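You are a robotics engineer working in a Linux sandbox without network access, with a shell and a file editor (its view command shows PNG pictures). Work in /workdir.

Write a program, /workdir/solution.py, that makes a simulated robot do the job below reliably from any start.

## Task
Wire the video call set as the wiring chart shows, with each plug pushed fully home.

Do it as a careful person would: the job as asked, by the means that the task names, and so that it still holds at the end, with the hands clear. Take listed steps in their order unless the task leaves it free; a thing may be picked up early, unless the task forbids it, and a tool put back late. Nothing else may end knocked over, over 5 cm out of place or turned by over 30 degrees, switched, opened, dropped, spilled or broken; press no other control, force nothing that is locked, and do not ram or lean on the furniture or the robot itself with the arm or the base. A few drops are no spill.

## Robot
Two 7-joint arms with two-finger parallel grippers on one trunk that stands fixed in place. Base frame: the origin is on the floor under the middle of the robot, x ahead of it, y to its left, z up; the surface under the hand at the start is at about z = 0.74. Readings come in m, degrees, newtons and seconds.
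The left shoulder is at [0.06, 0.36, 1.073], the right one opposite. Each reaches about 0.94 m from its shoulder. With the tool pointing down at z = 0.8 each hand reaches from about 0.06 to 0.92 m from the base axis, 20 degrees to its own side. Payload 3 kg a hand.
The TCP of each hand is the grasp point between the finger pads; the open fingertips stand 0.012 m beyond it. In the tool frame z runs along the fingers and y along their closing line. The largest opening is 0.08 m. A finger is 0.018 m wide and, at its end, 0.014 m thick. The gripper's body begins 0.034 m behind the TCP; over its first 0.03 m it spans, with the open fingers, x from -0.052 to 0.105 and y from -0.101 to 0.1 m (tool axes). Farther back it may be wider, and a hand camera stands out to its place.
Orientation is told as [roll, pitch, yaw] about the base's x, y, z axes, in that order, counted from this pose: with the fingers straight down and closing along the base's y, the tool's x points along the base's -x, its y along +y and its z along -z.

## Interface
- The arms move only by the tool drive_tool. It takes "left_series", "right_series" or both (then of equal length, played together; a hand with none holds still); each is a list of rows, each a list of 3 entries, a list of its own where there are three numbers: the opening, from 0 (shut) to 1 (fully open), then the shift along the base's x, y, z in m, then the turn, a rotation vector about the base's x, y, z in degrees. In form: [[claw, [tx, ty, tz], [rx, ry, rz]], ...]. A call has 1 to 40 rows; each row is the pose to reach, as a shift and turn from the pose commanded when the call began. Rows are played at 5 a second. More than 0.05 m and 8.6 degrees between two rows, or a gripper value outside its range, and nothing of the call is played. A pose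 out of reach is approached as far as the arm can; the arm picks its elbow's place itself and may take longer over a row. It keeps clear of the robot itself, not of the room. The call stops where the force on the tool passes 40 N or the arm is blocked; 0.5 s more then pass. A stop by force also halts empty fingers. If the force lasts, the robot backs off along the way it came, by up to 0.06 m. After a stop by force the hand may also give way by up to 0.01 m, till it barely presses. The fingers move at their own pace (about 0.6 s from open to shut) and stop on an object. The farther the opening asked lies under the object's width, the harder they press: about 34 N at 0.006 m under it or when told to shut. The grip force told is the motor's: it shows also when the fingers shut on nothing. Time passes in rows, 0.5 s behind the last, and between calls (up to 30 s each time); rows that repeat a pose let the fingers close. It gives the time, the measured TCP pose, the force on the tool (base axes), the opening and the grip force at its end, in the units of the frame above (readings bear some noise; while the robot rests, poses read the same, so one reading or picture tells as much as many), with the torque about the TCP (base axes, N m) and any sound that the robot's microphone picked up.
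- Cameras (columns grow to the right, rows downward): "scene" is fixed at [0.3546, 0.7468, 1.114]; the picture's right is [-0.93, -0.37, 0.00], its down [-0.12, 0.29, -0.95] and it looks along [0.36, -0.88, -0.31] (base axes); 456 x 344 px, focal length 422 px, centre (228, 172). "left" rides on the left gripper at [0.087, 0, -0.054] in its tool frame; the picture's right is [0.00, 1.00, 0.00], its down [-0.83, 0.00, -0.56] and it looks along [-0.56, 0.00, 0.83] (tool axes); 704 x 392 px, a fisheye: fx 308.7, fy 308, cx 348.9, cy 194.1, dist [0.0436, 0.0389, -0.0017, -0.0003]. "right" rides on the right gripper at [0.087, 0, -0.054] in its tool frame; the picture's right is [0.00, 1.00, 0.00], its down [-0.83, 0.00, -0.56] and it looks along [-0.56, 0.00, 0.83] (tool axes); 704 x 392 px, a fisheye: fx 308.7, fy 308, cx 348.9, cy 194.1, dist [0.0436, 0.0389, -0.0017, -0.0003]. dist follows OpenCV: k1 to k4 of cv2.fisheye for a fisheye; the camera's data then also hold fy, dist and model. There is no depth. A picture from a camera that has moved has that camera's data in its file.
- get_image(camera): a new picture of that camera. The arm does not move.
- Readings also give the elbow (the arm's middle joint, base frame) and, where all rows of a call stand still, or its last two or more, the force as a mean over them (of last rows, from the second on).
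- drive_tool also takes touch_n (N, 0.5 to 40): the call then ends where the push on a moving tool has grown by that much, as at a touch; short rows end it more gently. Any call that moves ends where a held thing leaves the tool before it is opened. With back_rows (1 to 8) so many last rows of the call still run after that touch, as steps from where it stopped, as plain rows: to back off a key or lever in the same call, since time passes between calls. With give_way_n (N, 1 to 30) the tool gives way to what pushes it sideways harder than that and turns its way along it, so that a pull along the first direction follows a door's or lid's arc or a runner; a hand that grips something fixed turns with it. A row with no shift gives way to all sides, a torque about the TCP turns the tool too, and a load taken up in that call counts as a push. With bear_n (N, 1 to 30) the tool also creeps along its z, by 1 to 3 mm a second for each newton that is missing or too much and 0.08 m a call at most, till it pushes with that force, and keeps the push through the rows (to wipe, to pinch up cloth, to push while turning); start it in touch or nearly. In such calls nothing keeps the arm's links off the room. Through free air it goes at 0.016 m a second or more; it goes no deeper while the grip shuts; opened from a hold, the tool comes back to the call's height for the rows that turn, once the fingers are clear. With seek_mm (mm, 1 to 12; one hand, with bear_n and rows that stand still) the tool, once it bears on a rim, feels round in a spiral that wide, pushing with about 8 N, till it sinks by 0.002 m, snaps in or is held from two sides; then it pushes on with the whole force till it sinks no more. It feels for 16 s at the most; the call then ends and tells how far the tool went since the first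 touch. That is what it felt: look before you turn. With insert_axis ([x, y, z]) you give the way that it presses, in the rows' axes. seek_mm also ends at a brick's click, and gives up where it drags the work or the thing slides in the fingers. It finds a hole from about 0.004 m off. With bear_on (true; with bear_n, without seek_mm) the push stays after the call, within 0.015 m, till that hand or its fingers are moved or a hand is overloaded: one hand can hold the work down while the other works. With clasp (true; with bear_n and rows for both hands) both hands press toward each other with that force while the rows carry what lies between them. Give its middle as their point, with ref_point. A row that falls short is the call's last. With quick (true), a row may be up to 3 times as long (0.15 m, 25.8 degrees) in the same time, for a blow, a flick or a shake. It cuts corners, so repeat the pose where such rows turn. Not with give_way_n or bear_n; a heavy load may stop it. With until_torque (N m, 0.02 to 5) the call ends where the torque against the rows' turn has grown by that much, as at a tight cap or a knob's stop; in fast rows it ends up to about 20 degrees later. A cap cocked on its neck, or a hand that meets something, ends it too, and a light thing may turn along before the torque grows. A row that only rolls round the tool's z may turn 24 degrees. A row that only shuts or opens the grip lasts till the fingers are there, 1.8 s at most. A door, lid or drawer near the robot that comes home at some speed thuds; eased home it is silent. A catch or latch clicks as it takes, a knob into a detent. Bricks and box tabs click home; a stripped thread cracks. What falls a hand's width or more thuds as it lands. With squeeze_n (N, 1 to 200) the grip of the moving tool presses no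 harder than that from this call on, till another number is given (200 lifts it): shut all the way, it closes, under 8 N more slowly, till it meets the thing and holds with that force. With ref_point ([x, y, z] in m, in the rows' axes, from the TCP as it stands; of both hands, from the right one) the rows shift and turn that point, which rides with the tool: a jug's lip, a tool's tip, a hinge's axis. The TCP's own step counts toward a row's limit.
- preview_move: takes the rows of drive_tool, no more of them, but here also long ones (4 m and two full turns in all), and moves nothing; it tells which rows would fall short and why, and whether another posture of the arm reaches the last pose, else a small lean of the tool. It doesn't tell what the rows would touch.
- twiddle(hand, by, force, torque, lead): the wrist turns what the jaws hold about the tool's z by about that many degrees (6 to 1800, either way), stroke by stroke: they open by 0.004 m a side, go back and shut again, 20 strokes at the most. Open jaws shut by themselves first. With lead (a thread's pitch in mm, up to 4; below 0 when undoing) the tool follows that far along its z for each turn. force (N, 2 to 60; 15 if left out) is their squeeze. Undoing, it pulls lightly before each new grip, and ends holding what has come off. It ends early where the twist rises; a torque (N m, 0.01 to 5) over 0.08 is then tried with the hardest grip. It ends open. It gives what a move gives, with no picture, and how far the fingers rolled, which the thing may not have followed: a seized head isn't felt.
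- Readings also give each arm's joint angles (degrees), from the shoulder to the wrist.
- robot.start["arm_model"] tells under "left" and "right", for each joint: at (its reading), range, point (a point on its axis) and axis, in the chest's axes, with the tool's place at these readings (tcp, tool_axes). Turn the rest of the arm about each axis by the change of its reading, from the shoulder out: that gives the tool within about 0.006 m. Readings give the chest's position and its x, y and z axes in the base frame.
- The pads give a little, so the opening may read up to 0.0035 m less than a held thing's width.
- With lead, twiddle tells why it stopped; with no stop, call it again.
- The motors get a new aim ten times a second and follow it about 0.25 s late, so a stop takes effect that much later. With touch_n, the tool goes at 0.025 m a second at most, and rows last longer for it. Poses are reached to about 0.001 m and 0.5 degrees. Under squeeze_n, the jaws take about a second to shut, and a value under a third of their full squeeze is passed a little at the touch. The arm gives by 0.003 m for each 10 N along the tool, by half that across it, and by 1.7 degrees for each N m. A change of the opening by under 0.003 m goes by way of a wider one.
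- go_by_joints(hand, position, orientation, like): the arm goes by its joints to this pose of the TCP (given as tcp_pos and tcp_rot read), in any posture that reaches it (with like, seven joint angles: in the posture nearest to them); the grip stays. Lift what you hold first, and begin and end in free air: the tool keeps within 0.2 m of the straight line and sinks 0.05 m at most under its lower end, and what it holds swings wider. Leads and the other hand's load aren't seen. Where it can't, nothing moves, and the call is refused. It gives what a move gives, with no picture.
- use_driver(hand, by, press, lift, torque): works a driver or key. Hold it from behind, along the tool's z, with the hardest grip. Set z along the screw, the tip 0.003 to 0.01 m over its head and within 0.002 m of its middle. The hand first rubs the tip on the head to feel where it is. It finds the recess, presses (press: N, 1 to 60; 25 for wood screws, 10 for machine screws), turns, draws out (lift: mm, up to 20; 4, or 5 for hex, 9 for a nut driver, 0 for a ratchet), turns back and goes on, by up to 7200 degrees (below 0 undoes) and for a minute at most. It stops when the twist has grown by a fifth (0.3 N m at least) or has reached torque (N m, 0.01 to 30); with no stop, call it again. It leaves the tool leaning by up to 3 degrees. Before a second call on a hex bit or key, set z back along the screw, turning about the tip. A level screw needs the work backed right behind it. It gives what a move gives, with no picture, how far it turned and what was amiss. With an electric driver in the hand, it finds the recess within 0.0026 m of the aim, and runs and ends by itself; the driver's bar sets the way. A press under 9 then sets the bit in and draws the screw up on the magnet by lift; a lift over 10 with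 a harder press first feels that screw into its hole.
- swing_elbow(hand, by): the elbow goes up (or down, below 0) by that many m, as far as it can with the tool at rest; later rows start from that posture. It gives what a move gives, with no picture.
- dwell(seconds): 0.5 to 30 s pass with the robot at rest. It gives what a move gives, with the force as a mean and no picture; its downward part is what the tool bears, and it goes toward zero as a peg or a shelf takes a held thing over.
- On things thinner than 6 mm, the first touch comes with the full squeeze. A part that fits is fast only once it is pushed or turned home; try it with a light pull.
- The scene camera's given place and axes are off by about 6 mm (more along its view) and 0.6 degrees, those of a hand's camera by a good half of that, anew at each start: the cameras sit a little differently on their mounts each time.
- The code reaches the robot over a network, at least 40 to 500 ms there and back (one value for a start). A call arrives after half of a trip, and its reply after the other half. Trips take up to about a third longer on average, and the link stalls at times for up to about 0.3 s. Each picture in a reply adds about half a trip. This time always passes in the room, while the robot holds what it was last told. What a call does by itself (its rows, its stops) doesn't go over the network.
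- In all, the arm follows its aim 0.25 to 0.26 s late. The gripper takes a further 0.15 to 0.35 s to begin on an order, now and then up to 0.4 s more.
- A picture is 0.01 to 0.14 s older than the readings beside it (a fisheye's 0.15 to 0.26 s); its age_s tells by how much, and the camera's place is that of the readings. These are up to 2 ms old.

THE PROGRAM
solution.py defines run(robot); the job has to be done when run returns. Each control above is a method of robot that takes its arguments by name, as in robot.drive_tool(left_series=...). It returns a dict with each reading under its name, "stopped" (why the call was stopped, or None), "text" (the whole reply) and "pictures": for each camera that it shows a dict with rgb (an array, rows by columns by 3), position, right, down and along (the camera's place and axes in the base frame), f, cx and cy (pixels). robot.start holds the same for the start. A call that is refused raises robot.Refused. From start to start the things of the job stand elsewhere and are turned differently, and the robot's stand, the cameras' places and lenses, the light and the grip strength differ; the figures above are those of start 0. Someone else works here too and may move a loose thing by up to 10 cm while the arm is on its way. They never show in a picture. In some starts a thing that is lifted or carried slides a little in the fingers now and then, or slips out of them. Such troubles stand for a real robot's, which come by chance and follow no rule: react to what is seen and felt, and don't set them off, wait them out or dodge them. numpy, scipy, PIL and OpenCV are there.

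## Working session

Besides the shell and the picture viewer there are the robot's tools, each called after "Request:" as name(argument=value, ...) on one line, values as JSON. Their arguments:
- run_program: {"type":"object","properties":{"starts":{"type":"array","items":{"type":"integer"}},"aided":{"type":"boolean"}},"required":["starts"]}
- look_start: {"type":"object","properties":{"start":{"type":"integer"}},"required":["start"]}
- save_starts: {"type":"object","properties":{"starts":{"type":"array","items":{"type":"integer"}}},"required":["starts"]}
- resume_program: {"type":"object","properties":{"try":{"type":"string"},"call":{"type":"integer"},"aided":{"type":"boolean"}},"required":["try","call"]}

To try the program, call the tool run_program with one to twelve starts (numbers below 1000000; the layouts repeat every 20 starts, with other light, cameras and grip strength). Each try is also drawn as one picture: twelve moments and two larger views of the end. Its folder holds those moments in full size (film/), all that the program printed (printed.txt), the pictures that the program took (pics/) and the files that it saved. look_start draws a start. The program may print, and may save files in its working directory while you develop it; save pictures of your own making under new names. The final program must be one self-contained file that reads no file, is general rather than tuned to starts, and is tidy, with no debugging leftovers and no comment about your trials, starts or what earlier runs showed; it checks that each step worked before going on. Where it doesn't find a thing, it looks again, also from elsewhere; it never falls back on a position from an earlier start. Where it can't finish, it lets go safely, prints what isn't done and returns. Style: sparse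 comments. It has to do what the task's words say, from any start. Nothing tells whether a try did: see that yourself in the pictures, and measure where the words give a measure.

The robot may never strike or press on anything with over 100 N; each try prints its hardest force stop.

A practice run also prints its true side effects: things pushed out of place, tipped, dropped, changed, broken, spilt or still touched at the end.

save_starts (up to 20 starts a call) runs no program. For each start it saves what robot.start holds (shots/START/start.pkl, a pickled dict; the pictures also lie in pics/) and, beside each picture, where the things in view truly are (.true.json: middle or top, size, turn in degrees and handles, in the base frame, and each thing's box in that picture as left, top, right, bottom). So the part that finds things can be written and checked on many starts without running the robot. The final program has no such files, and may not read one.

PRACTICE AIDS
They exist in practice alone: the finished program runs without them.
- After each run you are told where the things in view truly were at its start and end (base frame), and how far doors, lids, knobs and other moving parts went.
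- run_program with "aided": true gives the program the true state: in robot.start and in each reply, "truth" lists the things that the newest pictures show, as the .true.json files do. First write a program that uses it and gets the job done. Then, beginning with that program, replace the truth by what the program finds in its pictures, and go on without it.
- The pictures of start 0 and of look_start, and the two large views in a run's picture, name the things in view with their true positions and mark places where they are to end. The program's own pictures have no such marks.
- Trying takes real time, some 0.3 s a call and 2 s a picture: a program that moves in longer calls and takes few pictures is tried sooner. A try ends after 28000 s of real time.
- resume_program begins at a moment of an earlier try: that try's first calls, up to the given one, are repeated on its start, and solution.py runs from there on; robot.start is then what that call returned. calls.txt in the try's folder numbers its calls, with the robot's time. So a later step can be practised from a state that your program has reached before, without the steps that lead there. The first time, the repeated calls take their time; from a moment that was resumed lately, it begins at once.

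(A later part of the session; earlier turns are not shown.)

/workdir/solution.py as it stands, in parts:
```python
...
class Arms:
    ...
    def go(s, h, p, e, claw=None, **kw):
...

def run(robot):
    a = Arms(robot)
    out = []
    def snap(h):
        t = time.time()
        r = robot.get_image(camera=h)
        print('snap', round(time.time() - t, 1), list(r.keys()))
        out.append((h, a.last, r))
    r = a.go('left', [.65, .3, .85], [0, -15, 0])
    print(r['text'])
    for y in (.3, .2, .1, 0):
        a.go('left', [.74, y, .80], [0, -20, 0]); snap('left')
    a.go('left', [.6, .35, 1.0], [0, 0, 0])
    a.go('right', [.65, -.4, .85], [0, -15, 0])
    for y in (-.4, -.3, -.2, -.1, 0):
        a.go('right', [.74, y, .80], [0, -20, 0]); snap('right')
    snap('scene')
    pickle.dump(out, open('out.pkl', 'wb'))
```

Request:
run_program(starts=[0], aided=true)

```text
start 0: the program ran to its end; ended at 28 s after 22 calls; force stops 0; side effects: none; picture: runs/002_start0/film.png
truly, at the start (base frame, m): black lead middle [0.739, 0.013, 0.743]; black plug middle [0.766, -0.246, 0.746], turned -174.0 degrees; black plug middle [0.713, 0.274, 0.746], turned 6.0 degrees; green lead middle [0.614, 0.022, 0.743]; green plug middle [0.609, -0.242, 0.746], turned 178.0 degrees; green plug middle [0.619, 0.286, 0.746], turned -1.0 degrees; red lead middle [0.677, -0.024, 0.743]; red plug middle [0.676, 0.238, 0.746], turned 0.0 degrees; red plug middle [0.677, -0.285, 0.746], turned -180.0 degrees; yellow lead middle [0.553, -0.117, 0.743]; yellow plug middle [0.586, 0.143, 0.746], turned -8.0 degrees; yellow plug middle [0.533, -0.38, 0.746], turned 177.0 degrees; white lead middle [0.547, 0.009, 0.744]; white plug middle [0.542, 0.266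, 0.746], turned -1.0 degrees; white plug middle [0.643, -0.218, 0.747], turned -132.0 degrees
truly, at the end (base frame, m): black lead middle [0.739, 0.013, 0.743]; black plug middle [0.766, -0.246, 0.746], turned -174.0 degrees; black plug middle [0.713, 0.274, 0.746], turned 6.0 degrees; green lead middle [0.614, 0.022, 0.743]; green plug middle [0.609, -0.242, 0.746], turned 178.0 degrees; green plug middle [0.619, 0.286, 0.746], turned -1.0 degrees; red lead middle [0.677, -0.024, 0.743]; red plug middle [0.676, 0.238, 0.746], turned 0.0 degrees; red plug middle [0.677, -0.285, 0.746], turned -180.0 degrees; yellow lead middle [0.553, -0.117, 0.743]; yellow plug middle [0.586, 0.143, 0.746], turned -8.0 degrees; yellow plug middle [0.533, -0.38, 0.746], turned 177.0 degrees; white lead middle [0.547, 0.009, 0.744]; white plug middle [0.542, 0.266, 0.746], turned -1.0 degrees; white plug middle [0.643, -0.218, 0.747], turned -132.0 degrees; wiring chart middle [1.063, -0.008, 0.896], turned -90.0 degrees
1, -0.01, 0.01]
right_finger_gap: 0.08
right_grasp_force: 0.0
right_joint angles: [6.2, -0.2, 4.5, 128.8, 0.0, 51.4, 10.7]
right_elbow: [0.1401, -0.3486, 1.3877]
left joints allow a turn about the tool's z of: [260.0, -160.0]
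chest position: [0.0003, 0.0001, 1.073]
chest axes: [[1.0, 0.0, -0.0001], [0.0, 1.0, 0.0], [0.0001, 0.0, 1.0]]
go left [0.74, 0.3, 0.8] [0, -20, 0] -> [0.7386, 0.2995, 0.8018] [-0.2, -19.9, -0.1] None [] 1.0 3.9 [4.5, 40.4, 0.0, 110.0, -7.7, 9.8, 11.7]
snap 1.6 ['stopped', 'text', 'taken', 'truth', 'pictures']
go left [0.74, 0.2, 0.8] [0, -20, 0] -> [0.7389, 0.2021, 0.8009] [0.0, -19.9, 0.0] None [] 1.1 6.0 [17.3, 42.5, -4.7, 105.9, -7.7, 12.5, 21.7]
snap 1.9 ['stopped', 'text', 'taken', 'truth', 'pictures']
go left [0.74, 0.1, 0.8] [0, -20, 0] -> [0.7382, 0.0992, 0.799] [0.0, -19.9, 0.0] None [] 1.2 8.2 [28.1, 46.9, -7.6, 97.5, -7.6, 17.7, 30.7]
snap 1.5 ['stopped', 'text', 'taken', 'truth', 'pictures']
go left [0.74, 0, 0.8] [0, -20, 0] -> [0.7392, -0.0005, 0.7991] [0.0, -19.9, 0.0] None [] 1.5 10.4 [35.9, 53.7, -8.8, 84.0, -7.3, 25.8, 37.8]
snap 1.6 ['stopped', 'text', 'taken', 'truth', 'pictures']
go left [0.6, 0.35, 1.0] [0, 0, 0] -> [0.6009, 0.3505, 0.9995] [-0.1, -0.1, -0.1] None [] 2.4 14.2 [9.0, 3.6, -8.1, 125.3, 0.7, 51.1, 0.4]
go right [0.65, -0.4, 0.85] [0, -15, 0] -> [0.6494, -0.4006, 0.8488] [-0.2, -14.9, 0.1] None [] 2.0 16.6 [-4.7, 23.7, 0.9, 128.8, 2.3, 12.6, -6.2]
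go right [0.74, -0.4, 0.8] [0, -20, 0] -> [0.7403, -0.3996, 0.7989] [-0.1, -19.9, 0.1] None [] 1.1 18.4 [-4.4, 40.7, 1.2, 110.0, 2.4, 9.4, -6.0]
snap 1.5 ['stopped', 'text', 'taken', 'truth', 'pictures']
go right [0.74, -0.3, 0.8] [0, -20, 0] -> [0.7391, -0.2992, 0.7999] [-0.1, -20.0, 0.1] None [] 1.2 20.6 [9.6, 40.8, -4.2, 110.0, 2.1, 9.5, 4.7]
snap 1.8 ['stopped', 'text', 'taken', 'truth', 'pictures']
go right [0.74, -0.2, 0.8] [0, -20, 0] -> [0.7409, -0.2007, 0.8001] [-0.1, -19.9, 0.1] None [] 1.4 22.8 [22.1, 43.2, -8.9, 105.4, 1.8, 12.6, 14.9]
snap 1.6 ['stopped', 'text', 'taken', 'truth', 'pictures']
go right [0.74, -0.1, 0.8] [0, -20, 0] -> [0.7388, -0.101, 0.8] [-0.1, -19.9, 0.1] None [] 1.1 25.1 [32.7, 47.3, -12.2, 97.7, 1.3, 17.6, 24.5]
snap 1.4 ['stopped', 'text', 'taken', 'truth', 'pictures']
go right [0.74, 0, 0.8] [0, -20, 0] -> [0.7407, 0.0011, 0.8] [-0.1, -19.9, 0.1] None [] 1.1 27.3 [40.2, 54.5, -13.9, 83.6, 0.8, 26.0, 33.0]
snap 1.9 ['stopped', 'text', 'taken', 'truth', 'pictures']
snap 0.7 ['stopped', 'text', 'taken', 'truth', 'pictures']
```

```bash
cd /workdir; ls runs runs/002_start0 runs/002_start0/pics; head -30 runs/002_start0/printed.txt; cat runs/002_start0/calls.txt | cut -c1-150 | head -5; grep -o '{"name": "wiring[^}]*}' shots/12/pics/*.true.json;  python3 -c "
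import pickle, numpy as np, cv2
o=pickle.load(open('runs/002_start0/out.pkl','rb'))
print(o[0][2]['text'], o[0][2]['taken'], o[0][1].keys())
ims=[r['pictures'][h]['rgb'][::-1,::-1] for h,l,r in o if h!='scene']
ims=[ims[i] for i in (0,1,3,8,6,4)]
cv2.imwrite('v/a.png',np.vstack([np.hstack(ims[i:i+2]) for i in (0,2,4)])[...,::-1])
"
```

```text
runs:
002_start0

runs/002_start0:
calls.txt
film
film.png
out.pkl
pics
printed.txt
solution.py

runs/002_start0/pics:
000_left.json
000_left.png
000_right.json
000_right.png
000_scene.json
000_scene.png
003_left.json
003_left.png
006_left.json
006_left.png
008_left.json
008_left.png
010_left.json
010_left.png
015_right.json
015_right.png
018_right.json
018_right.png
020_right.json
020_right.png
022_right.json
022_right.png
025_right.json
025_right.png
026_scene.json
026_scene.png
go left [0.65, 0.3, 0.85] [0, -15, 0] -> [0.6509, 0.3, 0.8498] [0.1, -15.0, -0.2] None [] 1.3 2.1 [4.4, 23.9, 0.8, 128.2, -7.5, 13.1, 12.1]
time_s: 2.1
left_tcp_pos: [0.6509, 0.3, 0.8498]
left_tcp_rot: [0.1, -15.0, -0.2]
left_ft_force: [0.4, -0.2, 0.1]
left_mean force: [0.3, -0.06, -0.21]
left_wrist_torque: [-0.01, -0.02, 0.04]
left_finger_gap: 0.0798
left_grasp_force: 0.1
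left_joint angles: [4.4, 23.9, 0.8, 128.2, -7.5, 13.1, 12.1]
left_elbow: [0.265, 0.3433, 1.3289]
right_tcp_pos: [0.5718, -0.2629, 1.0074]
right_tcp_rot: [0.0, 0.0, 0.0]
right_ft_force: [0.0, 0.6, 0.4]
right_mean force: [0.08, -0.1, -0.03]
right_wrist_torque: [-0.01, -0.01, 0.01]
right_finger_gap: 0.08
right_grasp_force: 0.0
right_joint angles: [6.2, -0.2, 4.5, 128.8, 0.0, 51.4, 10.7]
right_elbow: [0.1401, -0.3486, 1.3877]
left joints allow a turn about the tool's z of: [260.0, -160.0]
chest position: [0.0003, 0.0001, 1.073]
chest axes: [[1.0, 0.0, -0.0001], [0.0, 1.0, 0.0], [0.0001, 0.0, 1.0]]
go left [0.74, 0.3, 0.8] [0, -20, 0] -> [0.7386, 0.2995, 0.8018] [-0.2, -19.9, -0.1] None [] 1.0 3.9 [4.5, 40.4, 0.0, 110.0, -7.7, 9.8, 11.7]
snap 1.6 ['stopped', 'text', 'taken', 'truth', 'pictures']
go left [0.74, 0.2, 0.8] [0, -20, 0] -> [0.7389, 0.2021, 0.8009] [0.0, -19.9, 0.0] None [] 1.1 6.0 [17.3, 42.5, -4.7, 105.9, -7.7, 12.5, 21.7]
snap 1.9 ['stopped', 'text', 'taken', 'truth', 'pictures']
go left [0.74, 0.1, 0.8] [0, -20, 0] -> [0.7382, 0.0992, 0.799] [0.0, -19.9, 0.0] None [] 1.2 8.2 [28.1, 46.9, -7.6, 97.5, -7.6, 17.7, 30.7]
snap 1.5 ['stopped', 'text', 'taken', 'truth', 'pictures']
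go left [0.74, 0, 0.8] [0, -20, 0] -> [0.7392, -0.0005, 0.7991] [0.0, -19.9, 0.0] None [] 1.5 10.4 [35.9, 53.7, -8.8, 84.0, -7.3, 25.8, 37.8]
1 2.1 s drive_tool
2 3.9 s drive_tool
3 4.2 s get_image
4 6.0 s drive_tool
5 6.3 s get_image
shots/12/pics/000_left.true.json:{"name": "wiring chart", "centre": [1.042, 0.094, 0.896], "size": [0.42, 0.193, 0.311], "yaw": -83.0, "tilt": 0, "foot_top_z": [0.74, 1.051], "box": [142, 245, 427, 418]}
shots/12/pics/000_right.true.json:{"name": "wiring chart", "centre": [1.042, 0.094, 0.896], "size": [0.42, 0.193, 0.311], "yaw": -83.0, "tilt": 0, "foot_top_z": [0.74, 1.051], "box": [387, 255, 640, 440]}
shots/12/pics/000_scene.true.json:{"name": "wiring chart", "centre": [1.042, 0.094, 0.896], "size": [0.42, 0.193, 0.311], "yaw": -83.0, "tilt": 0, "foot_top_z": [0.74, 1.051], "box": [227, 25, 417, 179]}
taken  dict_keys(['stopped', 'text', 'time_s', 'left_tcp_pos', 'left_tcp_rot', 'left_ft_force', 'left_mean force', 'left_wrist_torque', 'left_finger_gap', 'left_grasp_force', 'left_joint angles', 'left_elbow', 'right_tcp_pos', 'right_tcp_rot', 'right_ft_force', 'right_mean force', 'right_wrist_torque', 'right_finger_gap', 'right_grasp_force', 'right_joint angles', 'right_elbow', "left joints allow a turn about the tool's z of", 'chest position', 'chest axes', 'truth', 'pictures'])
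```

View /workdir/v/a.png

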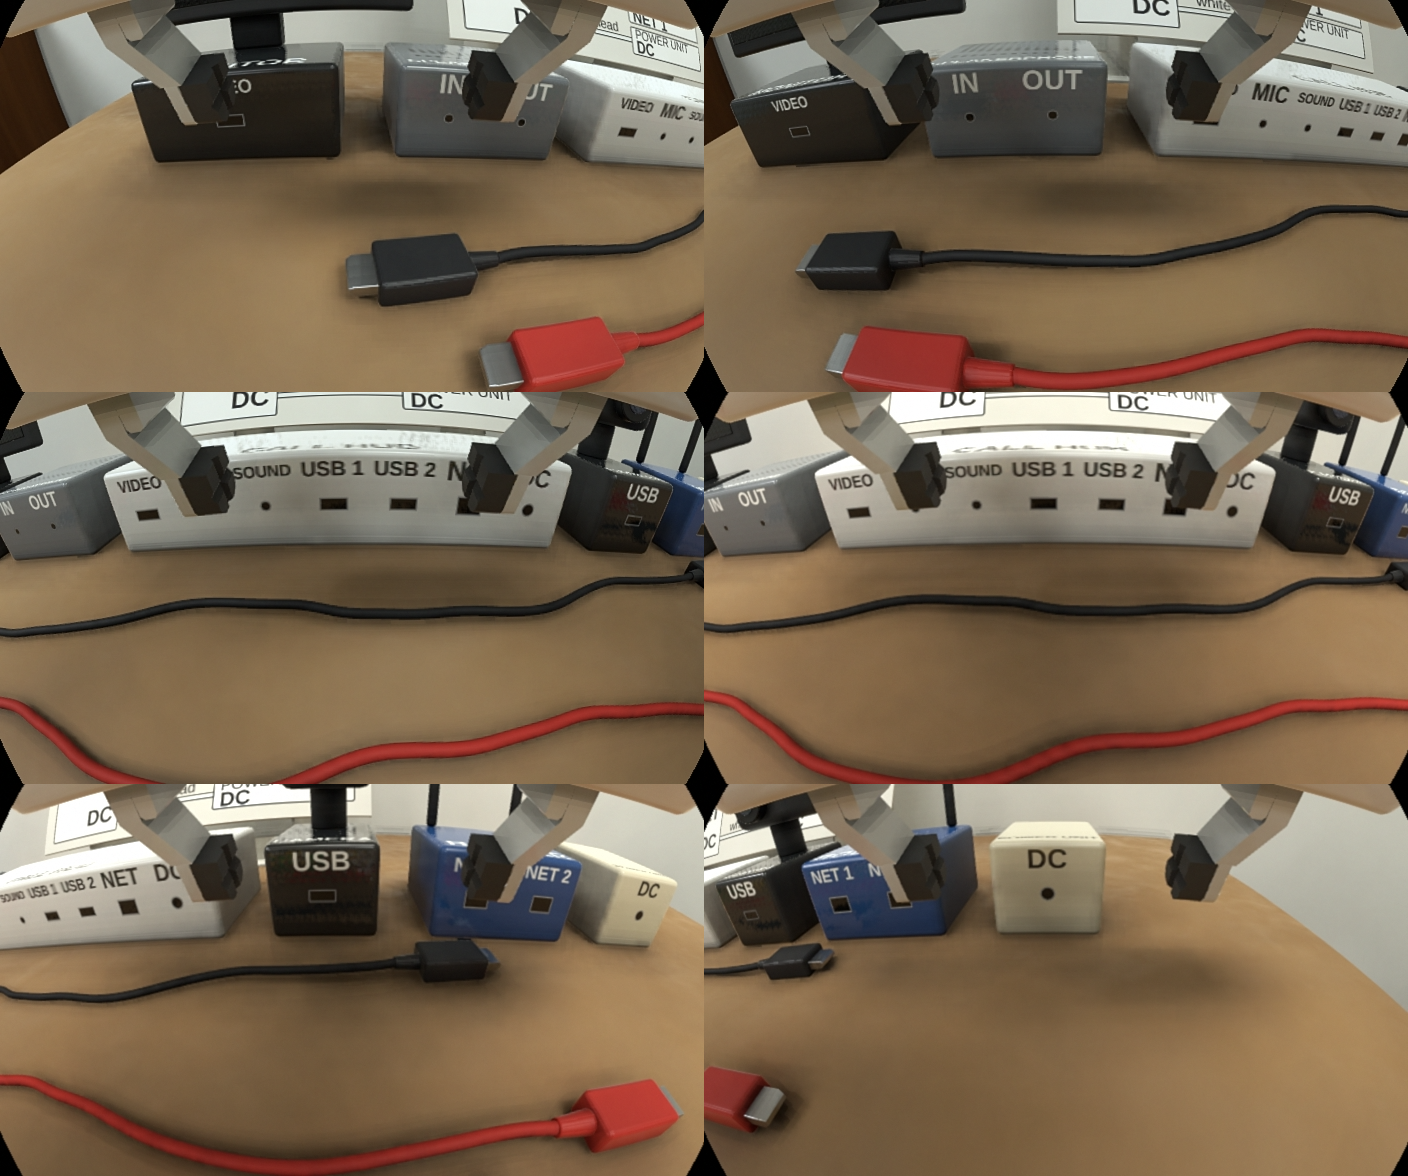

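```bash
cd /workdir; cat > lib0.py <<'EOF'
import numpy as np, cv2, pickle
def axes(c):
    A=np.array([c['right'],c['down'],c['along']],float)
    u,_,vt=np.linalg.svd(A); return u@vt
def project(c,P):
    q=(np.asarray(P)-c['position'])@axes(c).T
    r=np.hypot(q[...,0],q[...,1])+1e-12
    th=np.arctan2(r,q[...,2]); k=c['dist']; t2=th*th
    td=th*(1+t2*(k[0]+t2*(k[1]+t2*(k[2]+t2*k[3]))))
    return np.stack([c['cx']+c['f']*td*q[...,0]/r,c['cy']+c['fy']*td*q[...,1]/r],-1)
def ray(c,uv):
    uv=np.asarray(uv,float)
    x=(uv[...,0]-c['cx'])/c['f'];y=(uv[...,1]-c['cy'])/c['fy']
    td=np.hypot(x,y)+1e-12; th=td.copy(); k=c['dist']
    for _ in range(12):
        t2=th*th; th=td/(1+t2*(k[0]+t2*(k[1]+t2*(k[2]+t2*k[3]))))
    return np.stack([np.sin(th)*x/td,np.sin(th)*y/td,np.cos(th)],-1)@axes(c)
def sample(c,P):
    uv=project(c,P).astype(np.float32)
    return cv2.remap(c['rgb'],uv[...,0],uv[...,1],cv2.INTER_CUBIC)
def tri(obs):
    A=np.zeros((3,3));b=np.zeros(3)
    for c,uv in obs:
        d=ray(c,uv);M=np.eye(3)-np.outer(d,d);A+=M;b+=M@c['position']
    return np.linalg.solve(A,b)
EOF
python3 -c "
from lib0 import *
o=pickle.load(open('runs/002_start0/out.pkl','rb'))
C=[r['pictures'][h] for h,l,r in o if h!='scene']
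ys=np.arange(.42,-.46,-.0005); zs=np.arange(.81,.73,-.0005)
def face(c,x):
    Y,Z=np.meshgrid(ys,zs); return sample(c,np.stack([Y*0+x,Y,Z],-1))
for a,b,y0,y1 in ((0,1,.16,.22),(2,3,-0.02,.02),(7,8,-.1,0),(6,7,-.22,-.17),(4,5,-.42,-.38)):
    best=[]
    for x in np.arange(.79,.87,.001):
        m=(ys>y0)&(ys<y1)
        A=face(C[a],x)[50:110,m].astype(float).mean(2);B=face(C[b],x)[50:110,m].astype(float).mean(2)
        best.append((np.corrcoef(A.ravel(),B.ravel())[0,1],x))
    print(a,b,max(best))
x=max(best)[1]
cv2.imwrite('v/a.png',np.vstack([face(c,x) for c in C])[...,::-1])
"
```

```text
0 1 (np.float64(0.5889500383491225), np.float64(0.791))
2 3 (np.float64(0.5349317194039964), np.float64(0.791))
7 8 (np.float64(0.3801096378881208), np.float64(0.8690000000000001))
6 7 (np.float64(0.33357969030604834), np.float64(0.8520000000000001))
4 5 (np.float64(0.5851602602054713), np.float64(0.795))
```

View /workdir/v/a.png

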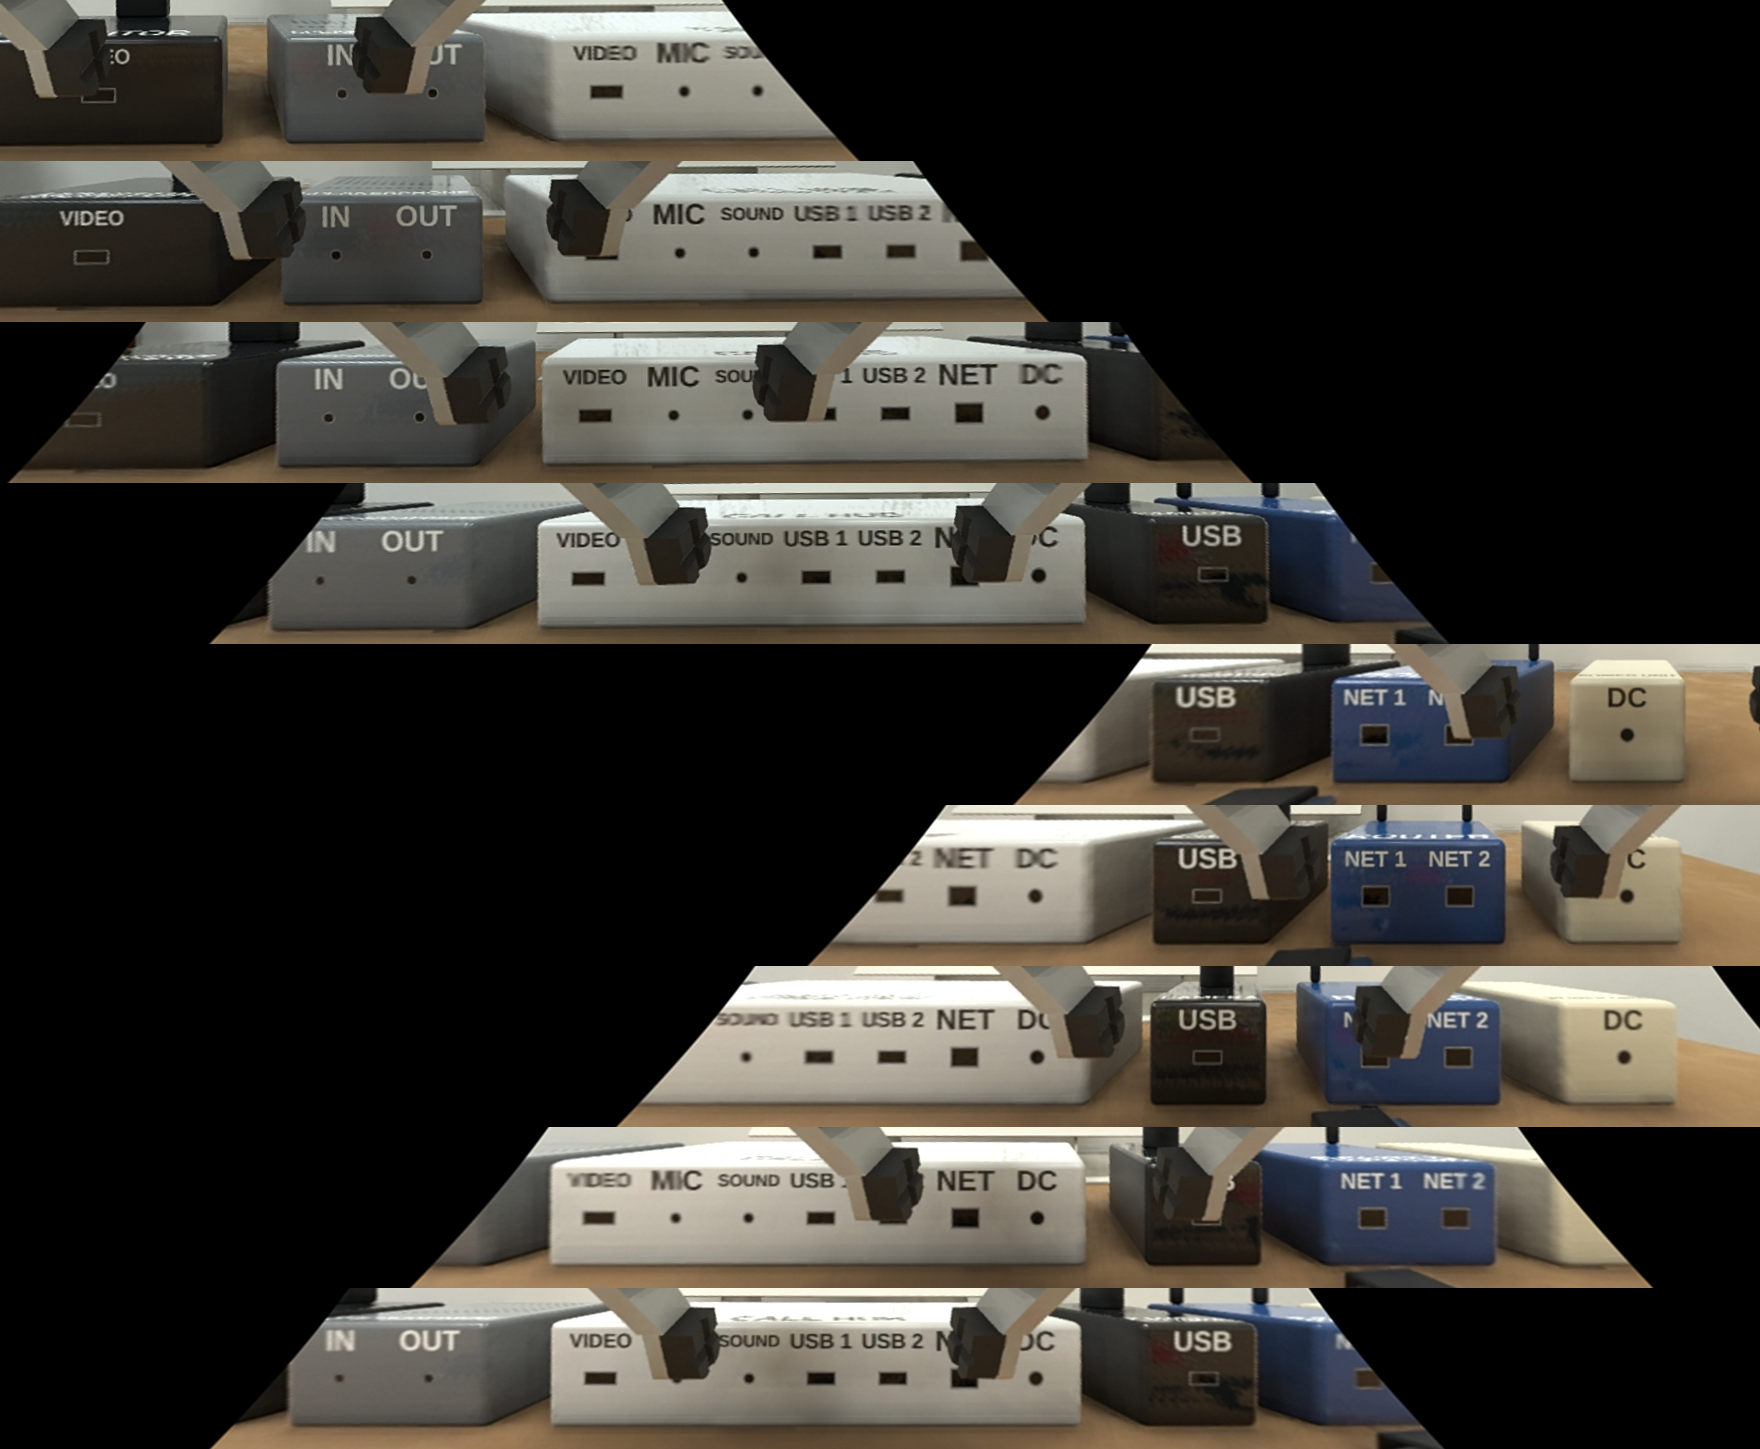

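```bash
cd /workdir; cat > t1.py <<'EOF'
from lib0 import *
rows=[]
for s in range(20):
    d=pickle.load(open(f'shots/{s}/start.pkl','rb'))
    P=d['pictures']
    c=P['right']
    xs=np.arange(1.05,.6,-.001); ys=np.arange(.7,-.6,-.001)
    Y,X=np.meshgrid(ys,xs)
    im=sample(c,np.stack([X,Y,X*0+.792],-1)).astype(float)
    m=((im[...,2]>1.5*im[...,0])&(im[...,2]>50)).astype(np.uint8)
    m=cv2.morphologyEx(m,cv2.MORPH_CLOSE,np.ones((15,15)))
    n,l,st,ce=cv2.connectedComponentsWithStats(m); k=1+np.argmax(st[1:,4])
    xb=xs[st[k,1]]; yy=ys[(l[st[k,1]+20]==k)].mean()
    print(s,'router back %.3f y %.3f'%(xb,yy),[ (np.round(P[h]['position']-d[h+'_tcp_pos'],4).tolist(),P[h]['right'].tolist(),P[h]['along'].tolist()) for h in ('left','right')] if s<4 else '')
    if s in (0,3,6,8,12,15,18,19):
        xs=np.arange(xb+.05,xb-.14,-.001); ys=np.arange(yy+.8,yy-.22,-.001)
        Y,X=np.meshgrid(ys,xs); G=np.stack([X,Y,X*0+.792],-1)
        a=sample(P['left'],G); b=sample(P['right'],G); a[:,550:]=b[:,550:]
        rows.append(a)
cv2.imwrite('v/a.png',np.vstack(rows)[...,::-1])
EOF
python3 t1.py
```

```text
0 router back 0.878 y -0.288 [([-0.0874, 0.0015, 0.0536], [-0.0013, 1.0, -0.0006], [0.5622, 0.0003, -0.8269]), ([-0.0874, 0.0002, 0.0532], [-0.0012, 1.0, -0.0012], [0.5621, -0.0002, -0.8271])]
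1 router back 0.831 y -0.293 [([-0.0864, -0.0012, 0.0535], [0.0009, 1.0, -0.0003], [0.563, -0.0008, -0.8265]), ([-0.0863, -0.0002, 0.0536], [0.001, 1.0, -0.0001], [0.5628, -0.0007, -0.8266])]
2 router back 0.886 y -0.289 [([-0.0863, 0.0008, 0.0535], [-0.0004, 1.0, -0.001], [0.5626, -0.0006, -0.8267]), ([-0.0867, 0.0004, 0.0535], [-0.0001, 1.0, -0.0011], [0.562, -0.0008, -0.8272])]
3 router back 0.833 y -0.190 [([-0.0879, 0.0014, 0.0537], [0.0005, 1.0, -0.0014], [0.562, -0.0014, -0.8271]), ([-0.0872, -0.0002, 0.0537], [0.0004, 1.0, -0.0014], [0.5618, -0.0014, -0.8272])]
4 router back 0.837 y -0.291 
5 router back 0.893 y -0.347 
6 router back 0.827 y -0.388 
7 router back 0.840 y -0.340 
8 router back 0.790 y -0.343 
9 router back 0.842 y -0.290 
10 router back 0.839 y -0.346 
11 router back 0.881 y -0.286 
12 router back 0.892 y -0.292 
13 router back 0.828 y -0.345 
14 router back 0.881 y -0.342 
15 router back 0.781 y -0.189 
16 router back 0.891 y -0.343 
17 router back 0.883 y -0.285 
18 router back 0.779 y -0.239 
19 router back 0.828 y -0.190 
```

View /workdir/v/a.png

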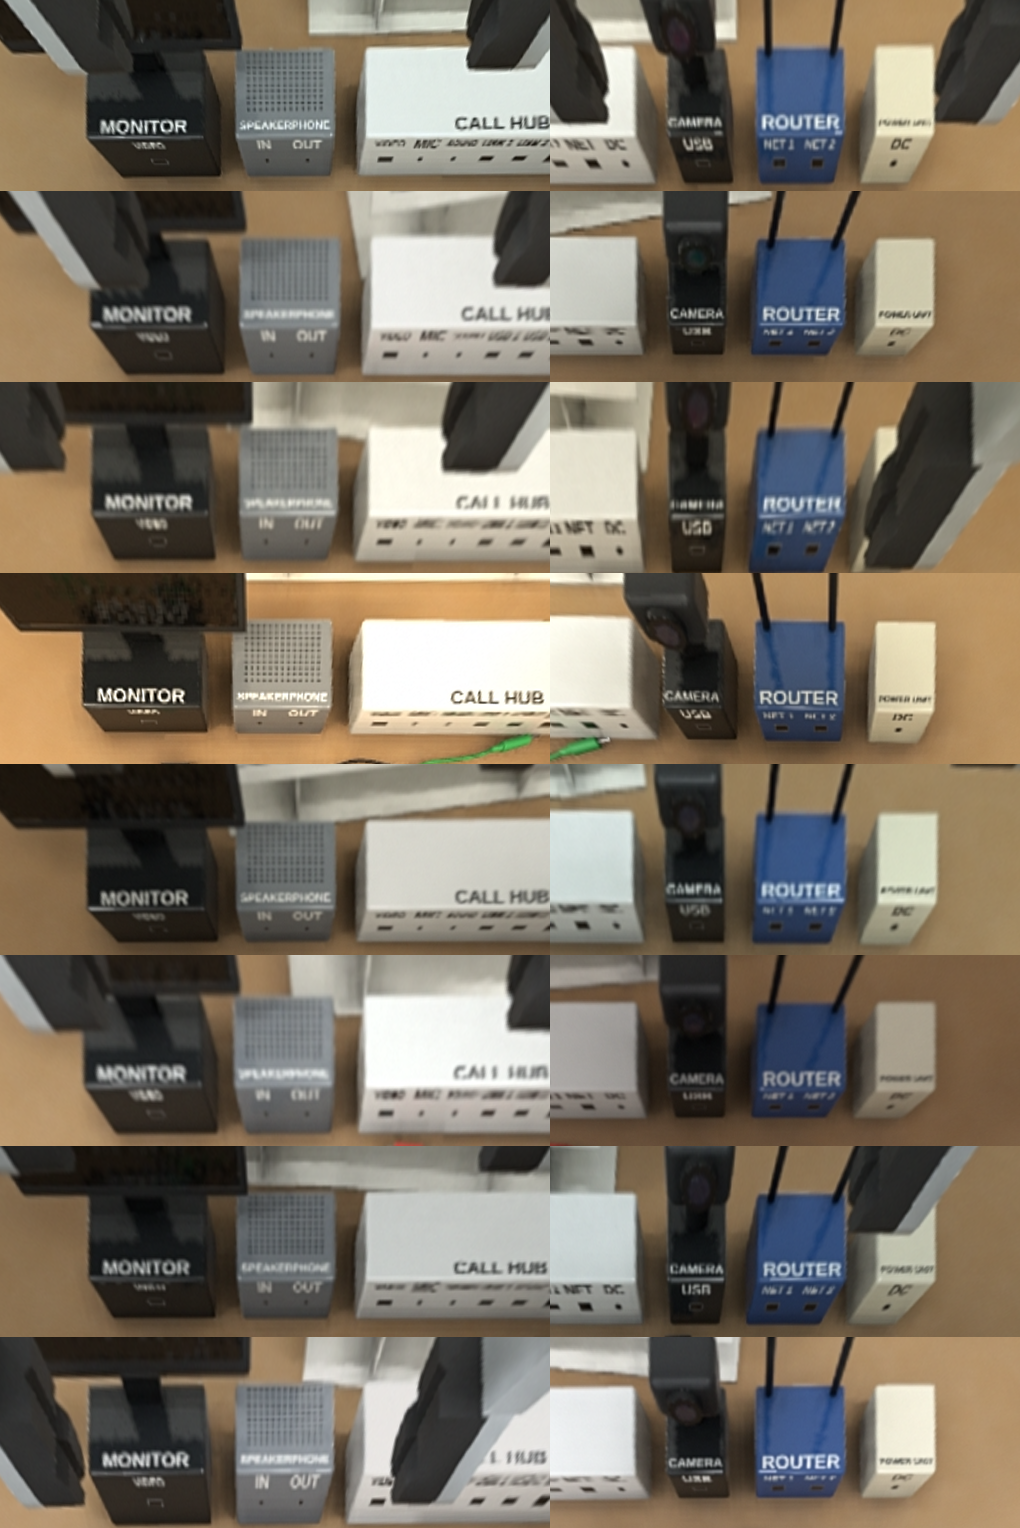

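```bash
cd /workdir; cat > t2.py <<'EOF'
from lib0 import *
from scipy.spatial.transform import Rotation as Rot
np.set_printoptions(precision=4,suppress=True,linewidth=200)
o=pickle.load(open('runs/002_start0/out.pkl','rb'))
d=pickle.load(open(f'shots/0/start.pkl','rb'))
o=[('left',d,d),('right',d,d)]+o
for h,l,r in o:
    if h=='scene': continue
    c=r['pictures'][h]
    R=Rot.from_euler('xyz',l[h+'_tcp_rot'],degrees=True).as_matrix()@np.diag([-1,1,-1.])
    print(h,R.T@(c['position']-l[h+'_tcp_pos']),(axes(c)@R).ravel(),c['age_s'])
print(o[-2][2]['truth'])
EOF
python3 t2.py | cut -c1-600
```

```text
left [ 0.0874  0.0015 -0.0536] [ 0.0014  1.      0.0006 -0.827   0.0015 -0.5622 -0.5622  0.0003  0.827 ] 0.217
right [ 0.0874  0.0002 -0.0532] [ 0.0012  1.      0.0012 -0.8271  0.0017 -0.5621 -0.5621 -0.0003  0.8271] 0.197
left [ 0.0872  0.0017 -0.0539] [ 0.0013  1.     -0.     -0.8266  0.0011 -0.5628 -0.5628  0.0008  0.8266] 0.231
left [ 0.0872  0.0015 -0.0543] [ 0.0016  1.      0.001  -0.8269  0.0019 -0.5624 -0.5624  0.0001  0.8269] 0.224
left [ 0.0872  0.0017 -0.0541] [ 0.0011  1.      0.0014 -0.8268  0.0017 -0.5625 -0.5625 -0.0005  0.8268] 0.238
left [ 0.0874  0.0015 -0.054 ] [ 0.0016  1.      0.0011 -0.8267  0.0019 -0.5626 -0.5626 -0.      0.8267] 0.229
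right [ 0.087   0.0003 -0.0538] [ 0.0018  1.     -0.0002 -0.8267  0.0014 -0.5627 -0.5627  0.0012  0.8267] 0.175
right [ 0.0873 -0.     -0.0538] [ 0.0018  1.     -0.0002 -0.8276  0.0014 -0.5612 -0.5612  0.0012  0.8276] 0.169
right [ 0.0873  0.0001 -0.0535] [ 0.0013  1.      0.     -0.8265  0.0011 -0.5629 -0.5629  0.0007  0.8265] 0.2
right [ 0.0871  0.0004 -0.0537] [ 0.0017  1.      0.0002 -0.8267  0.0016 -0.5626 -0.5626  0.0008  0.8267] 0.187
right [ 0.0871  0.0006 -0.0541] [ 0.0014  1.      0.0001 -0.8267  0.0012 -0.5626 -0.5626  0.0007  0.8267] 0.201
[{'name': 'black lead', 'centre': [0.739, 0.013, 0.743], 'corners': [[0.715, 0.248, 0.746], [0.715, 0.248, 0.746], [0.763, -0.22, 0.746], [0.763, -0.22, 0.746]], 'top_z': 0.746}, {'name': 'black plug', 'centre': [0.766, -0.246, 0.746], 'size': [0.021, 0.012, 0.053], 'yaw': -174.0, 'tilt': 90, 'foot_top_z': [0.74, 0.752]}, {'name': 'black plug', 'centre': [0.713, 0.274, 0.746], 'size': [0.021, 0.012, 0.053], 'yaw': 6.0, 'tilt': 90, 'foot_top_z': [0.74, 0.752]}, {'name': 'green lead', 'centre': [0.614, 0.022, 0.743], 'corners': [[0.618, 0.257, 0.746], [0.61, -0.213, 0.746], [0.61, -0.213, 0.746]
```

```bash
cd /workdir; python3 - <<'EOF'
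src=open('solution.py').read()
head=src[:src.index('def run(robot)')]
open('head0.py','w').write(head)
body='''
def run(robot):
    a = Arms(robot)
    out = []
    def snap(h):
        r = robot.get_image(camera=h)
        out.append((h, a.last, r))
    print(robot.preview_move(right_series=[[1,[.1,.2,-.1],[0,0,90]],[1,[.2,.55,-.23],[0,0,0]]]))
    print(robot.preview_move(right_series=[[1,[.1,.1,-.1],[0,0,90]]]))
    for h, sg, ys in (('left', 1, (.38, .25)), ('right', -1, (-.39, -.27, -.18))):
        a.go(h, [.62, ys[0], .9], [0, -15, 0], claw=0)
        for y in ys:
            a.go(h, [.72, y, .83], [0, -30, 0]); snap(h)
        for p, e in (([.72, .08, .83], [0, -30, 0]), ([.72, -.06, .83], [0, -30, 0]), ([.69, .07, .84], [0, -25, -35]), ([.69, -.07, .84], [0, -25, 35]),
                     ([.69, 0, .84], [25, -25, 15]), ([.69, 0, .84], [-25, -25, -15]), ([.72, 0, .90], [0, -8, 0]), ([.72, 0, .86], [0, -45, 0])):
            a.go(h, p, e); snap(h)
        a.go(h, [.72, 0, .85], [0, -15, 0], claw=1); snap(h)
        for d in ([0,0,0],[0,0,0],[.001,0,0],[.002,0,0],[.002,.0005,0],[.002,.001,0],[.002,.001,.0005],[.002,0,.0005],[.012,0,.0005],[.022,0,.0005],[0,0,0]):
            a.go(h, np.array([.72, 0, .85]) + d, [0, -15, 0])
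        a.go(h, [.55, sg * .35, 1.0], [0, 0, 0])
    pickle.dump(out, open('out.pkl', 'wb'))
'''
open('solution.py','w').write(head+body)
EOF
```

```text
(no output)
```

Request:
run_program(starts=[0,20], aided=true)

```text
start 0: the program ran to its end; ended at 102 s after 74 calls; force stops 0; side effects: none; picture: runs/003_start0/film.png
truly, at the start (base frame, m): black lead middle [0.739, 0.013, 0.743]; black plug middle [0.766, -0.246, 0.746], turned -174.0 degrees; black plug middle [0.713, 0.274, 0.746], turned 6.0 degrees; green lead middle [0.614, 0.022, 0.743]; green plug middle [0.609, -0.242, 0.746], turned 178.0 degrees; green plug middle [0.619, 0.286, 0.746], turned -1.0 degrees; red lead middle [0.677, -0.024, 0.743]; red plug middle [0.676, 0.238, 0.746], turned 0.0 degrees; red plug middle [0.677, -0.285, 0.746], turned -180.0 degrees; yellow lead middle [0.553, -0.117, 0.743]; yellow plug middle [0.586, 0.143, 0.746], turned -8.0 degrees; yellow plug middle [0.533, -0.38, 0.746], turned 177.0 degrees; white lead middle [0.547, 0.009, 0.744]; white plug middle [0.542, 0.266, 0.746], turned -1.0 degrees; white plug middle [0.643, -0.218, 0.747], turned -132.0 degrees
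truly, at the end (base frame, m): black lead middle [0.739, 0.013, 0.743]; black plug middle [0.766, -0.246, 0.746], turned -174.0 degrees; black plug middle [0.713, 0.274, 0.746], turned 6.0 degrees; green lead middle [0.614, 0.022, 0.743]; green plug middle [0.609, -0.242, 0.746], turned 178.0 degrees; green plug middle [0.619, 0.286, 0.746], turned -1.0 degrees; red lead middle [0.677, -0.024, 0.743]; red plug middle [0.676, 0.238, 0.746], turned 0.0 degrees; red plug middle [0.677, -0.285, 0.746], turned -180.0 degrees; yellow lead middle [0.553, -0.117, 0.743]; yellow plug middle [0.586, 0.143, 0.746], turned -8.0 degrees; yellow plug middle [0.533, -0.38, 0.746], turned 177.0 degrees; white lead middle [0.547, 0.009, 0.744]; white plug middle [0.542, 0.266, 0.746], turned -1.0 degrees; white plug middle [0.643, -0.218, 0.747], turned -132.0 degrees
5, 15] -> [0.6901, -0.0006, 0.8398] [25.1, -25.1, 14.9] None [] 1.8 72.1 [7.8, 44.3, 25.1, 103.3, 31.3, 9.1, -28.3]
go right [0.69, 0, 0.84] [-25, -25, -15] -> [0.6905, 0.0002, 0.8396] [-24.8, -24.9, -15.0] None [] 2.3 75.5 [67.5, 63.4, -45.0, 75.7, 6.6, 58.8, 56.9]
go right [0.72, 0, 0.9] [0, -8, 0] -> [0.7193, -0.0004, 0.9002] [0.0, -8.1, 0.0] None [] 2.2 78.1 [49.6, 46.7, -26.9, 81.4, 19.8, 49.7, 19.5]
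go right [0.72, 0, 0.86] [0, -45, 0] -> [0.7199, 0.0003, 0.8598] [0.2, -45.1, -0.4] None [] 2.4 80.7 [68.6, 56.1, -41.4, 102.3, 20.5, -2.0, 31.7]
go right [0.72, 0, 0.85] [0, -15, 0] -> [0.7207, -0.0004, 0.8505] [-0.2, -14.9, 0.1] None [] 1.6 83.0 [51.2, 49.6, -26.4, 86.9, 19.2, 35.6, 20.9]
go right [0.72 0.   0.85] [0, -15, 0] -> [0.7206, -0.0004, 0.8504] [-0.2, -14.9, 0.1] None [] 1.1 84.8 [51.2, 49.7, -26.4, 86.9, 19.2, 35.6, 20.9]
go right [0.72 0.   0.85] [0, -15, 0] -> [0.7206, -0.0004, 0.8504] [-0.2, -15.0, 0.1] None [] 0.9 86.2 [51.2, 49.7, -26.4, 86.9, 19.2, 35.6, 20.9]
go right [0.721 0.    0.85 ] [0, -15, 0] -> [0.7213, 0.0003, 0.8505] [-0.2, -14.9, 0.1] None [] 1.6 87.5 [51.1, 49.8, -26.4, 86.6, 19.2, 35.7, 20.9]
go right [0.722 0.    0.85 ] [0, -15, 0] -> [0.7213, 0.0003, 0.8507] [-0.2, -15.0, 0.1] None [] 1.4 88.9 [51.1, 49.8, -26.4, 86.6, 19.2, 35.7, 20.9]
go right [7.22e-01 5.00e-04 8.50e-01] [0, -15, 0] -> [0.7213, 0.0003, 0.8507] [-0.2, -15.0, 0.1] None [] 1.2 90.2 [51.1, 49.8, -26.4, 86.6, 19.2, 35.7, 20.9]
go right [0.722 0.001 0.85 ] [0, -15, 0] -> [0.7218, 0.0012, 0.85] [-0.2, -15.0, 0.1] None [] 1.2 91.7 [51.1, 50.0, -26.3, 86.3, 19.1, 35.8, 21.1]
go right [0.722  0.001  0.8505] [0, -15, 0] -> [0.7218, 0.0014, 0.8511] [-0.2, -15.0, 0.1] None [] 1.4 93.0 [51.1, 49.9, -26.4, 86.3, 19.1, 35.9, 21.1]
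go right [0.722  0.     0.8505] [0, -15, 0] -> [0.7214, -0.0003, 0.8509] [-0.2, -15.0, 0.1] None [] 0.8 94.6 [51.1, 49.7, -26.4, 86.7, 19.1, 35.7, 21.0]
go right [0.732  0.     0.8505] [0, -15, 0] -> [0.7318, -0.0008, 0.8499] [-0.2, -14.9, 0.1] None [] 1.3 96.0 [49.8, 51.3, -26.0, 83.8, 19.1, 36.9, 20.8]
go right [0.742  0.     0.8505] [0, -15, 0] -> [0.7416, -0.0004, 0.8503] [-0.2, -14.9, 0.1] None [] 1.0 97.4 [48.7, 52.7, -25.8, 80.9, 19.0, 38.2, 20.7]
go right [0.72 0.   0.85] [0, -15, 0] -> [0.7193, -0.0001, 0.8488] [-0.2, -15.0, 0.1] None [] 1.2 98.8 [51.1, 49.6, -26.0, 87.2, 18.8, 35.2, 21.2]
go right [0.55, -0.35, 1.0] [0, 0, 0] -> [0.55, -0.3489, 0.9987] [0.1, -0.1, 0.2] None [] 1.8 102.2 [43.9, -6.1, -42.3, 135.3, -5.2, 49.2, 5.0]

start 20: the program ran to its end; ended at 105 s after 74 calls; force stops 0; side effects: none; picture: runs/003_start20/film.png
truly, at the start (base frame, m): black lead middle [0.739, 0.013, 0.743]; black plug middle [0.766, -0.246, 0.746], turned -174.0 degrees; black plug middle [0.713, 0.274, 0.746], turned 6.0 degrees; green lead middle [0.614, 0.022, 0.743]; green plug middle [0.609, -0.242, 0.746], turned 178.0 degrees; green plug middle [0.619, 0.286, 0.746], turned -1.0 degrees; red lead middle [0.677, -0.024, 0.743]; red plug middle [0.676, 0.238, 0.746], turned 0.0 degrees; red plug middle [0.677, -0.285, 0.746], turned -180.0 degrees; yellow lead middle [0.553, -0.117, 0.743]; yellow plug middle [0.586, 0.143, 0.746], turned -8.0 degrees; yellow plug middle [0.533, -0.38, 0.746], turned 177.0 degrees; white lead middle [0.547, 0.009, 0.744]; white plug middle [0.542, 0.266, 0.746], turned -1.0 degrees; white plug middle [0.643, -0.218, 0.747], turned -132.0 degrees
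truly, at the end (base frame, m): black lead middle [0.739, 0.013, 0.743]; black plug middle [0.766, -0.246, 0.746], turned -174.0 degrees; black plug middle [0.713, 0.274, 0.746], turned 6.0 degrees; green lead middle [0.614, 0.022, 0.743]; green plug middle [0.609, -0.242, 0.746], turned 178.0 degrees; green plug middle [0.619, 0.286, 0.746], turned -1.0 degrees; red lead middle [0.677, -0.024, 0.743]; red plug middle [0.676, 0.238, 0.746], turned 0.0 degrees; red plug middle [0.677, -0.285, 0.746], turned -180.0 degrees; yellow lead middle [0.553, -0.117, 0.743]; yellow plug middle [0.586, 0.143, 0.746], turned -8.0 degrees; yellow plug middle [0.533, -0.38, 0.746], turned 177.0 degrees; white lead middle [0.547, 0.009, 0.744]; white plug middle [0.542, 0.266, 0.746], turned -1.0 degrees; white plug middle [0.643, -0.218, 0.747], turned -132.0 degrees
0.84] [25, -25, 15] -> [0.6892, 0.001, 0.8411] [25.2, -25.0, 14.9] None [] 1.2 74.1 [9.3, 43.8, 23.8, 103.0, 34.3, 9.7, -30.3]
go right [0.69, 0, 0.84] [-25, -25, -15] -> [0.6898, -0.0, 0.84] [-24.8, -24.9, -15.0] None [] 3.0 77.7 [68.1, 63.9, -46.0, 75.8, 7.8, 58.9, 56.3]
go right [0.72, 0, 0.9] [0, -8, 0] -> [0.7202, -0.0005, 0.8996] [0.1, -8.1, 0.0] None [] 2.2 80.3 [51.2, 47.6, -29.3, 80.9, 22.4, 50.3, 18.2]
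go right [0.72, 0, 0.86] [0, -45, 0] -> [0.72, 0.0004, 0.8592] [0.1, -45.1, 0.0] None [] 1.7 82.9 [68.6, 56.2, -41.2, 102.1, 21.7, -2.1, 30.3]
go right [0.72, 0, 0.85] [0, -15, 0] -> [0.7202, 0.0001, 0.8506] [0.0, -15.3, -0.1] None [] 1.9 85.3 [51.9, 49.7, -27.0, 87.3, 20.2, 35.0, 20.5]
go right [0.72 0.   0.85] [0, -15, 0] -> [0.7202, 0.0002, 0.8506] [0.0, -15.3, -0.1] None [] 1.3 87.2 [51.9, 49.7, -27.0, 87.3, 20.2, 35.0, 20.5]
go right [0.72 0.   0.85] [0, -15, 0] -> [0.7202, 0.0002, 0.8506] [0.0, -15.3, -0.1] None [] 1.1 88.6 [51.9, 49.7, -27.0, 87.3, 20.2, 35.0, 20.5]
go right [0.721 0.    0.85 ] [0, -15, 0] -> [0.721, 0.0005, 0.8496] [-0.1, -14.9, 0.0] None [] 1.2 90.0 [51.6, 50.1, -26.9, 86.5, 20.1, 35.8, 20.6]
go right [0.722 0.    0.85 ] [0, -15, 0] -> [0.7224, 0.0001, 0.8493] [-0.1, -14.9, 0.0] None [] 0.8 91.4 [51.4, 50.2, -26.9, 86.3, 20.1, 35.9, 20.5]
go right [7.22e-01 5.00e-04 8.50e-01] [0, -15, 0] -> [0.7231, 0.0003, 0.8493] [-0.1, -14.9, 0.0] None [] 1.7 92.8 [51.3, 50.4, -26.9, 86.0, 20.1, 36.0, 20.5]
go right [0.722 0.001 0.85 ] [0, -15, 0] -> [0.7228, 0.0014, 0.8494] [-0.1, -14.9, 0.0] None [] 1.0 94.2 [51.4, 50.4, -26.9, 85.9, 20.1, 36.1, 20.6]
go right [0.722  0.001  0.8505] [0, -15, 0] -> [0.7221, 0.001, 0.8495] [-0.1, -14.9, 0.0] None [] 1.3 95.6 [51.5, 50.2, -26.9, 86.2, 20.1, 35.9, 20.6]
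go right [0.722  0.     0.8505] [0, -15, 0] -> [0.7226, -0.0008, 0.8504] [-0.1, -14.9, 0.0] None [] 1.0 97.0 [51.4, 50.1, -26.9, 86.4, 20.0, 35.9, 20.4]
go right [0.732  0.     0.8505] [0, -15, 0] -> [0.7321, -0.0005, 0.8499] [-0.1, -14.9, 0.0] None [] 1.5 98.5 [50.2, 51.5, -26.6, 83.6, 20.0, 37.1, 20.3]
go right [0.742  0.     0.8505] [0, -15, 0] -> [0.741, 0.0001, 0.8489] [-0.1, -14.9, 0.0] None [] 0.8 99.9 [49.2, 53.0, -26.3, 80.9, 20.0, 38.2, 20.3]
go right [0.72 0.   0.85] [0, -15, 0] -> [0.719, 0.0008, 0.8484] [-0.1, -14.9, 0.0] None [] 0.8 101.3 [52.6, 50.2, -28.0, 87.0, 21.5, 35.7, 19.8]
go right [0.55, -0.35, 1.0] [0, 0, 0] -> [0.5497, -0.3464, 0.9977] [0.0, -0.2, 0.0] None [] 1.9 104.7 [44.9, -6.1, -43.0, 135.5, -5.6, 49.0, 5.7]
```

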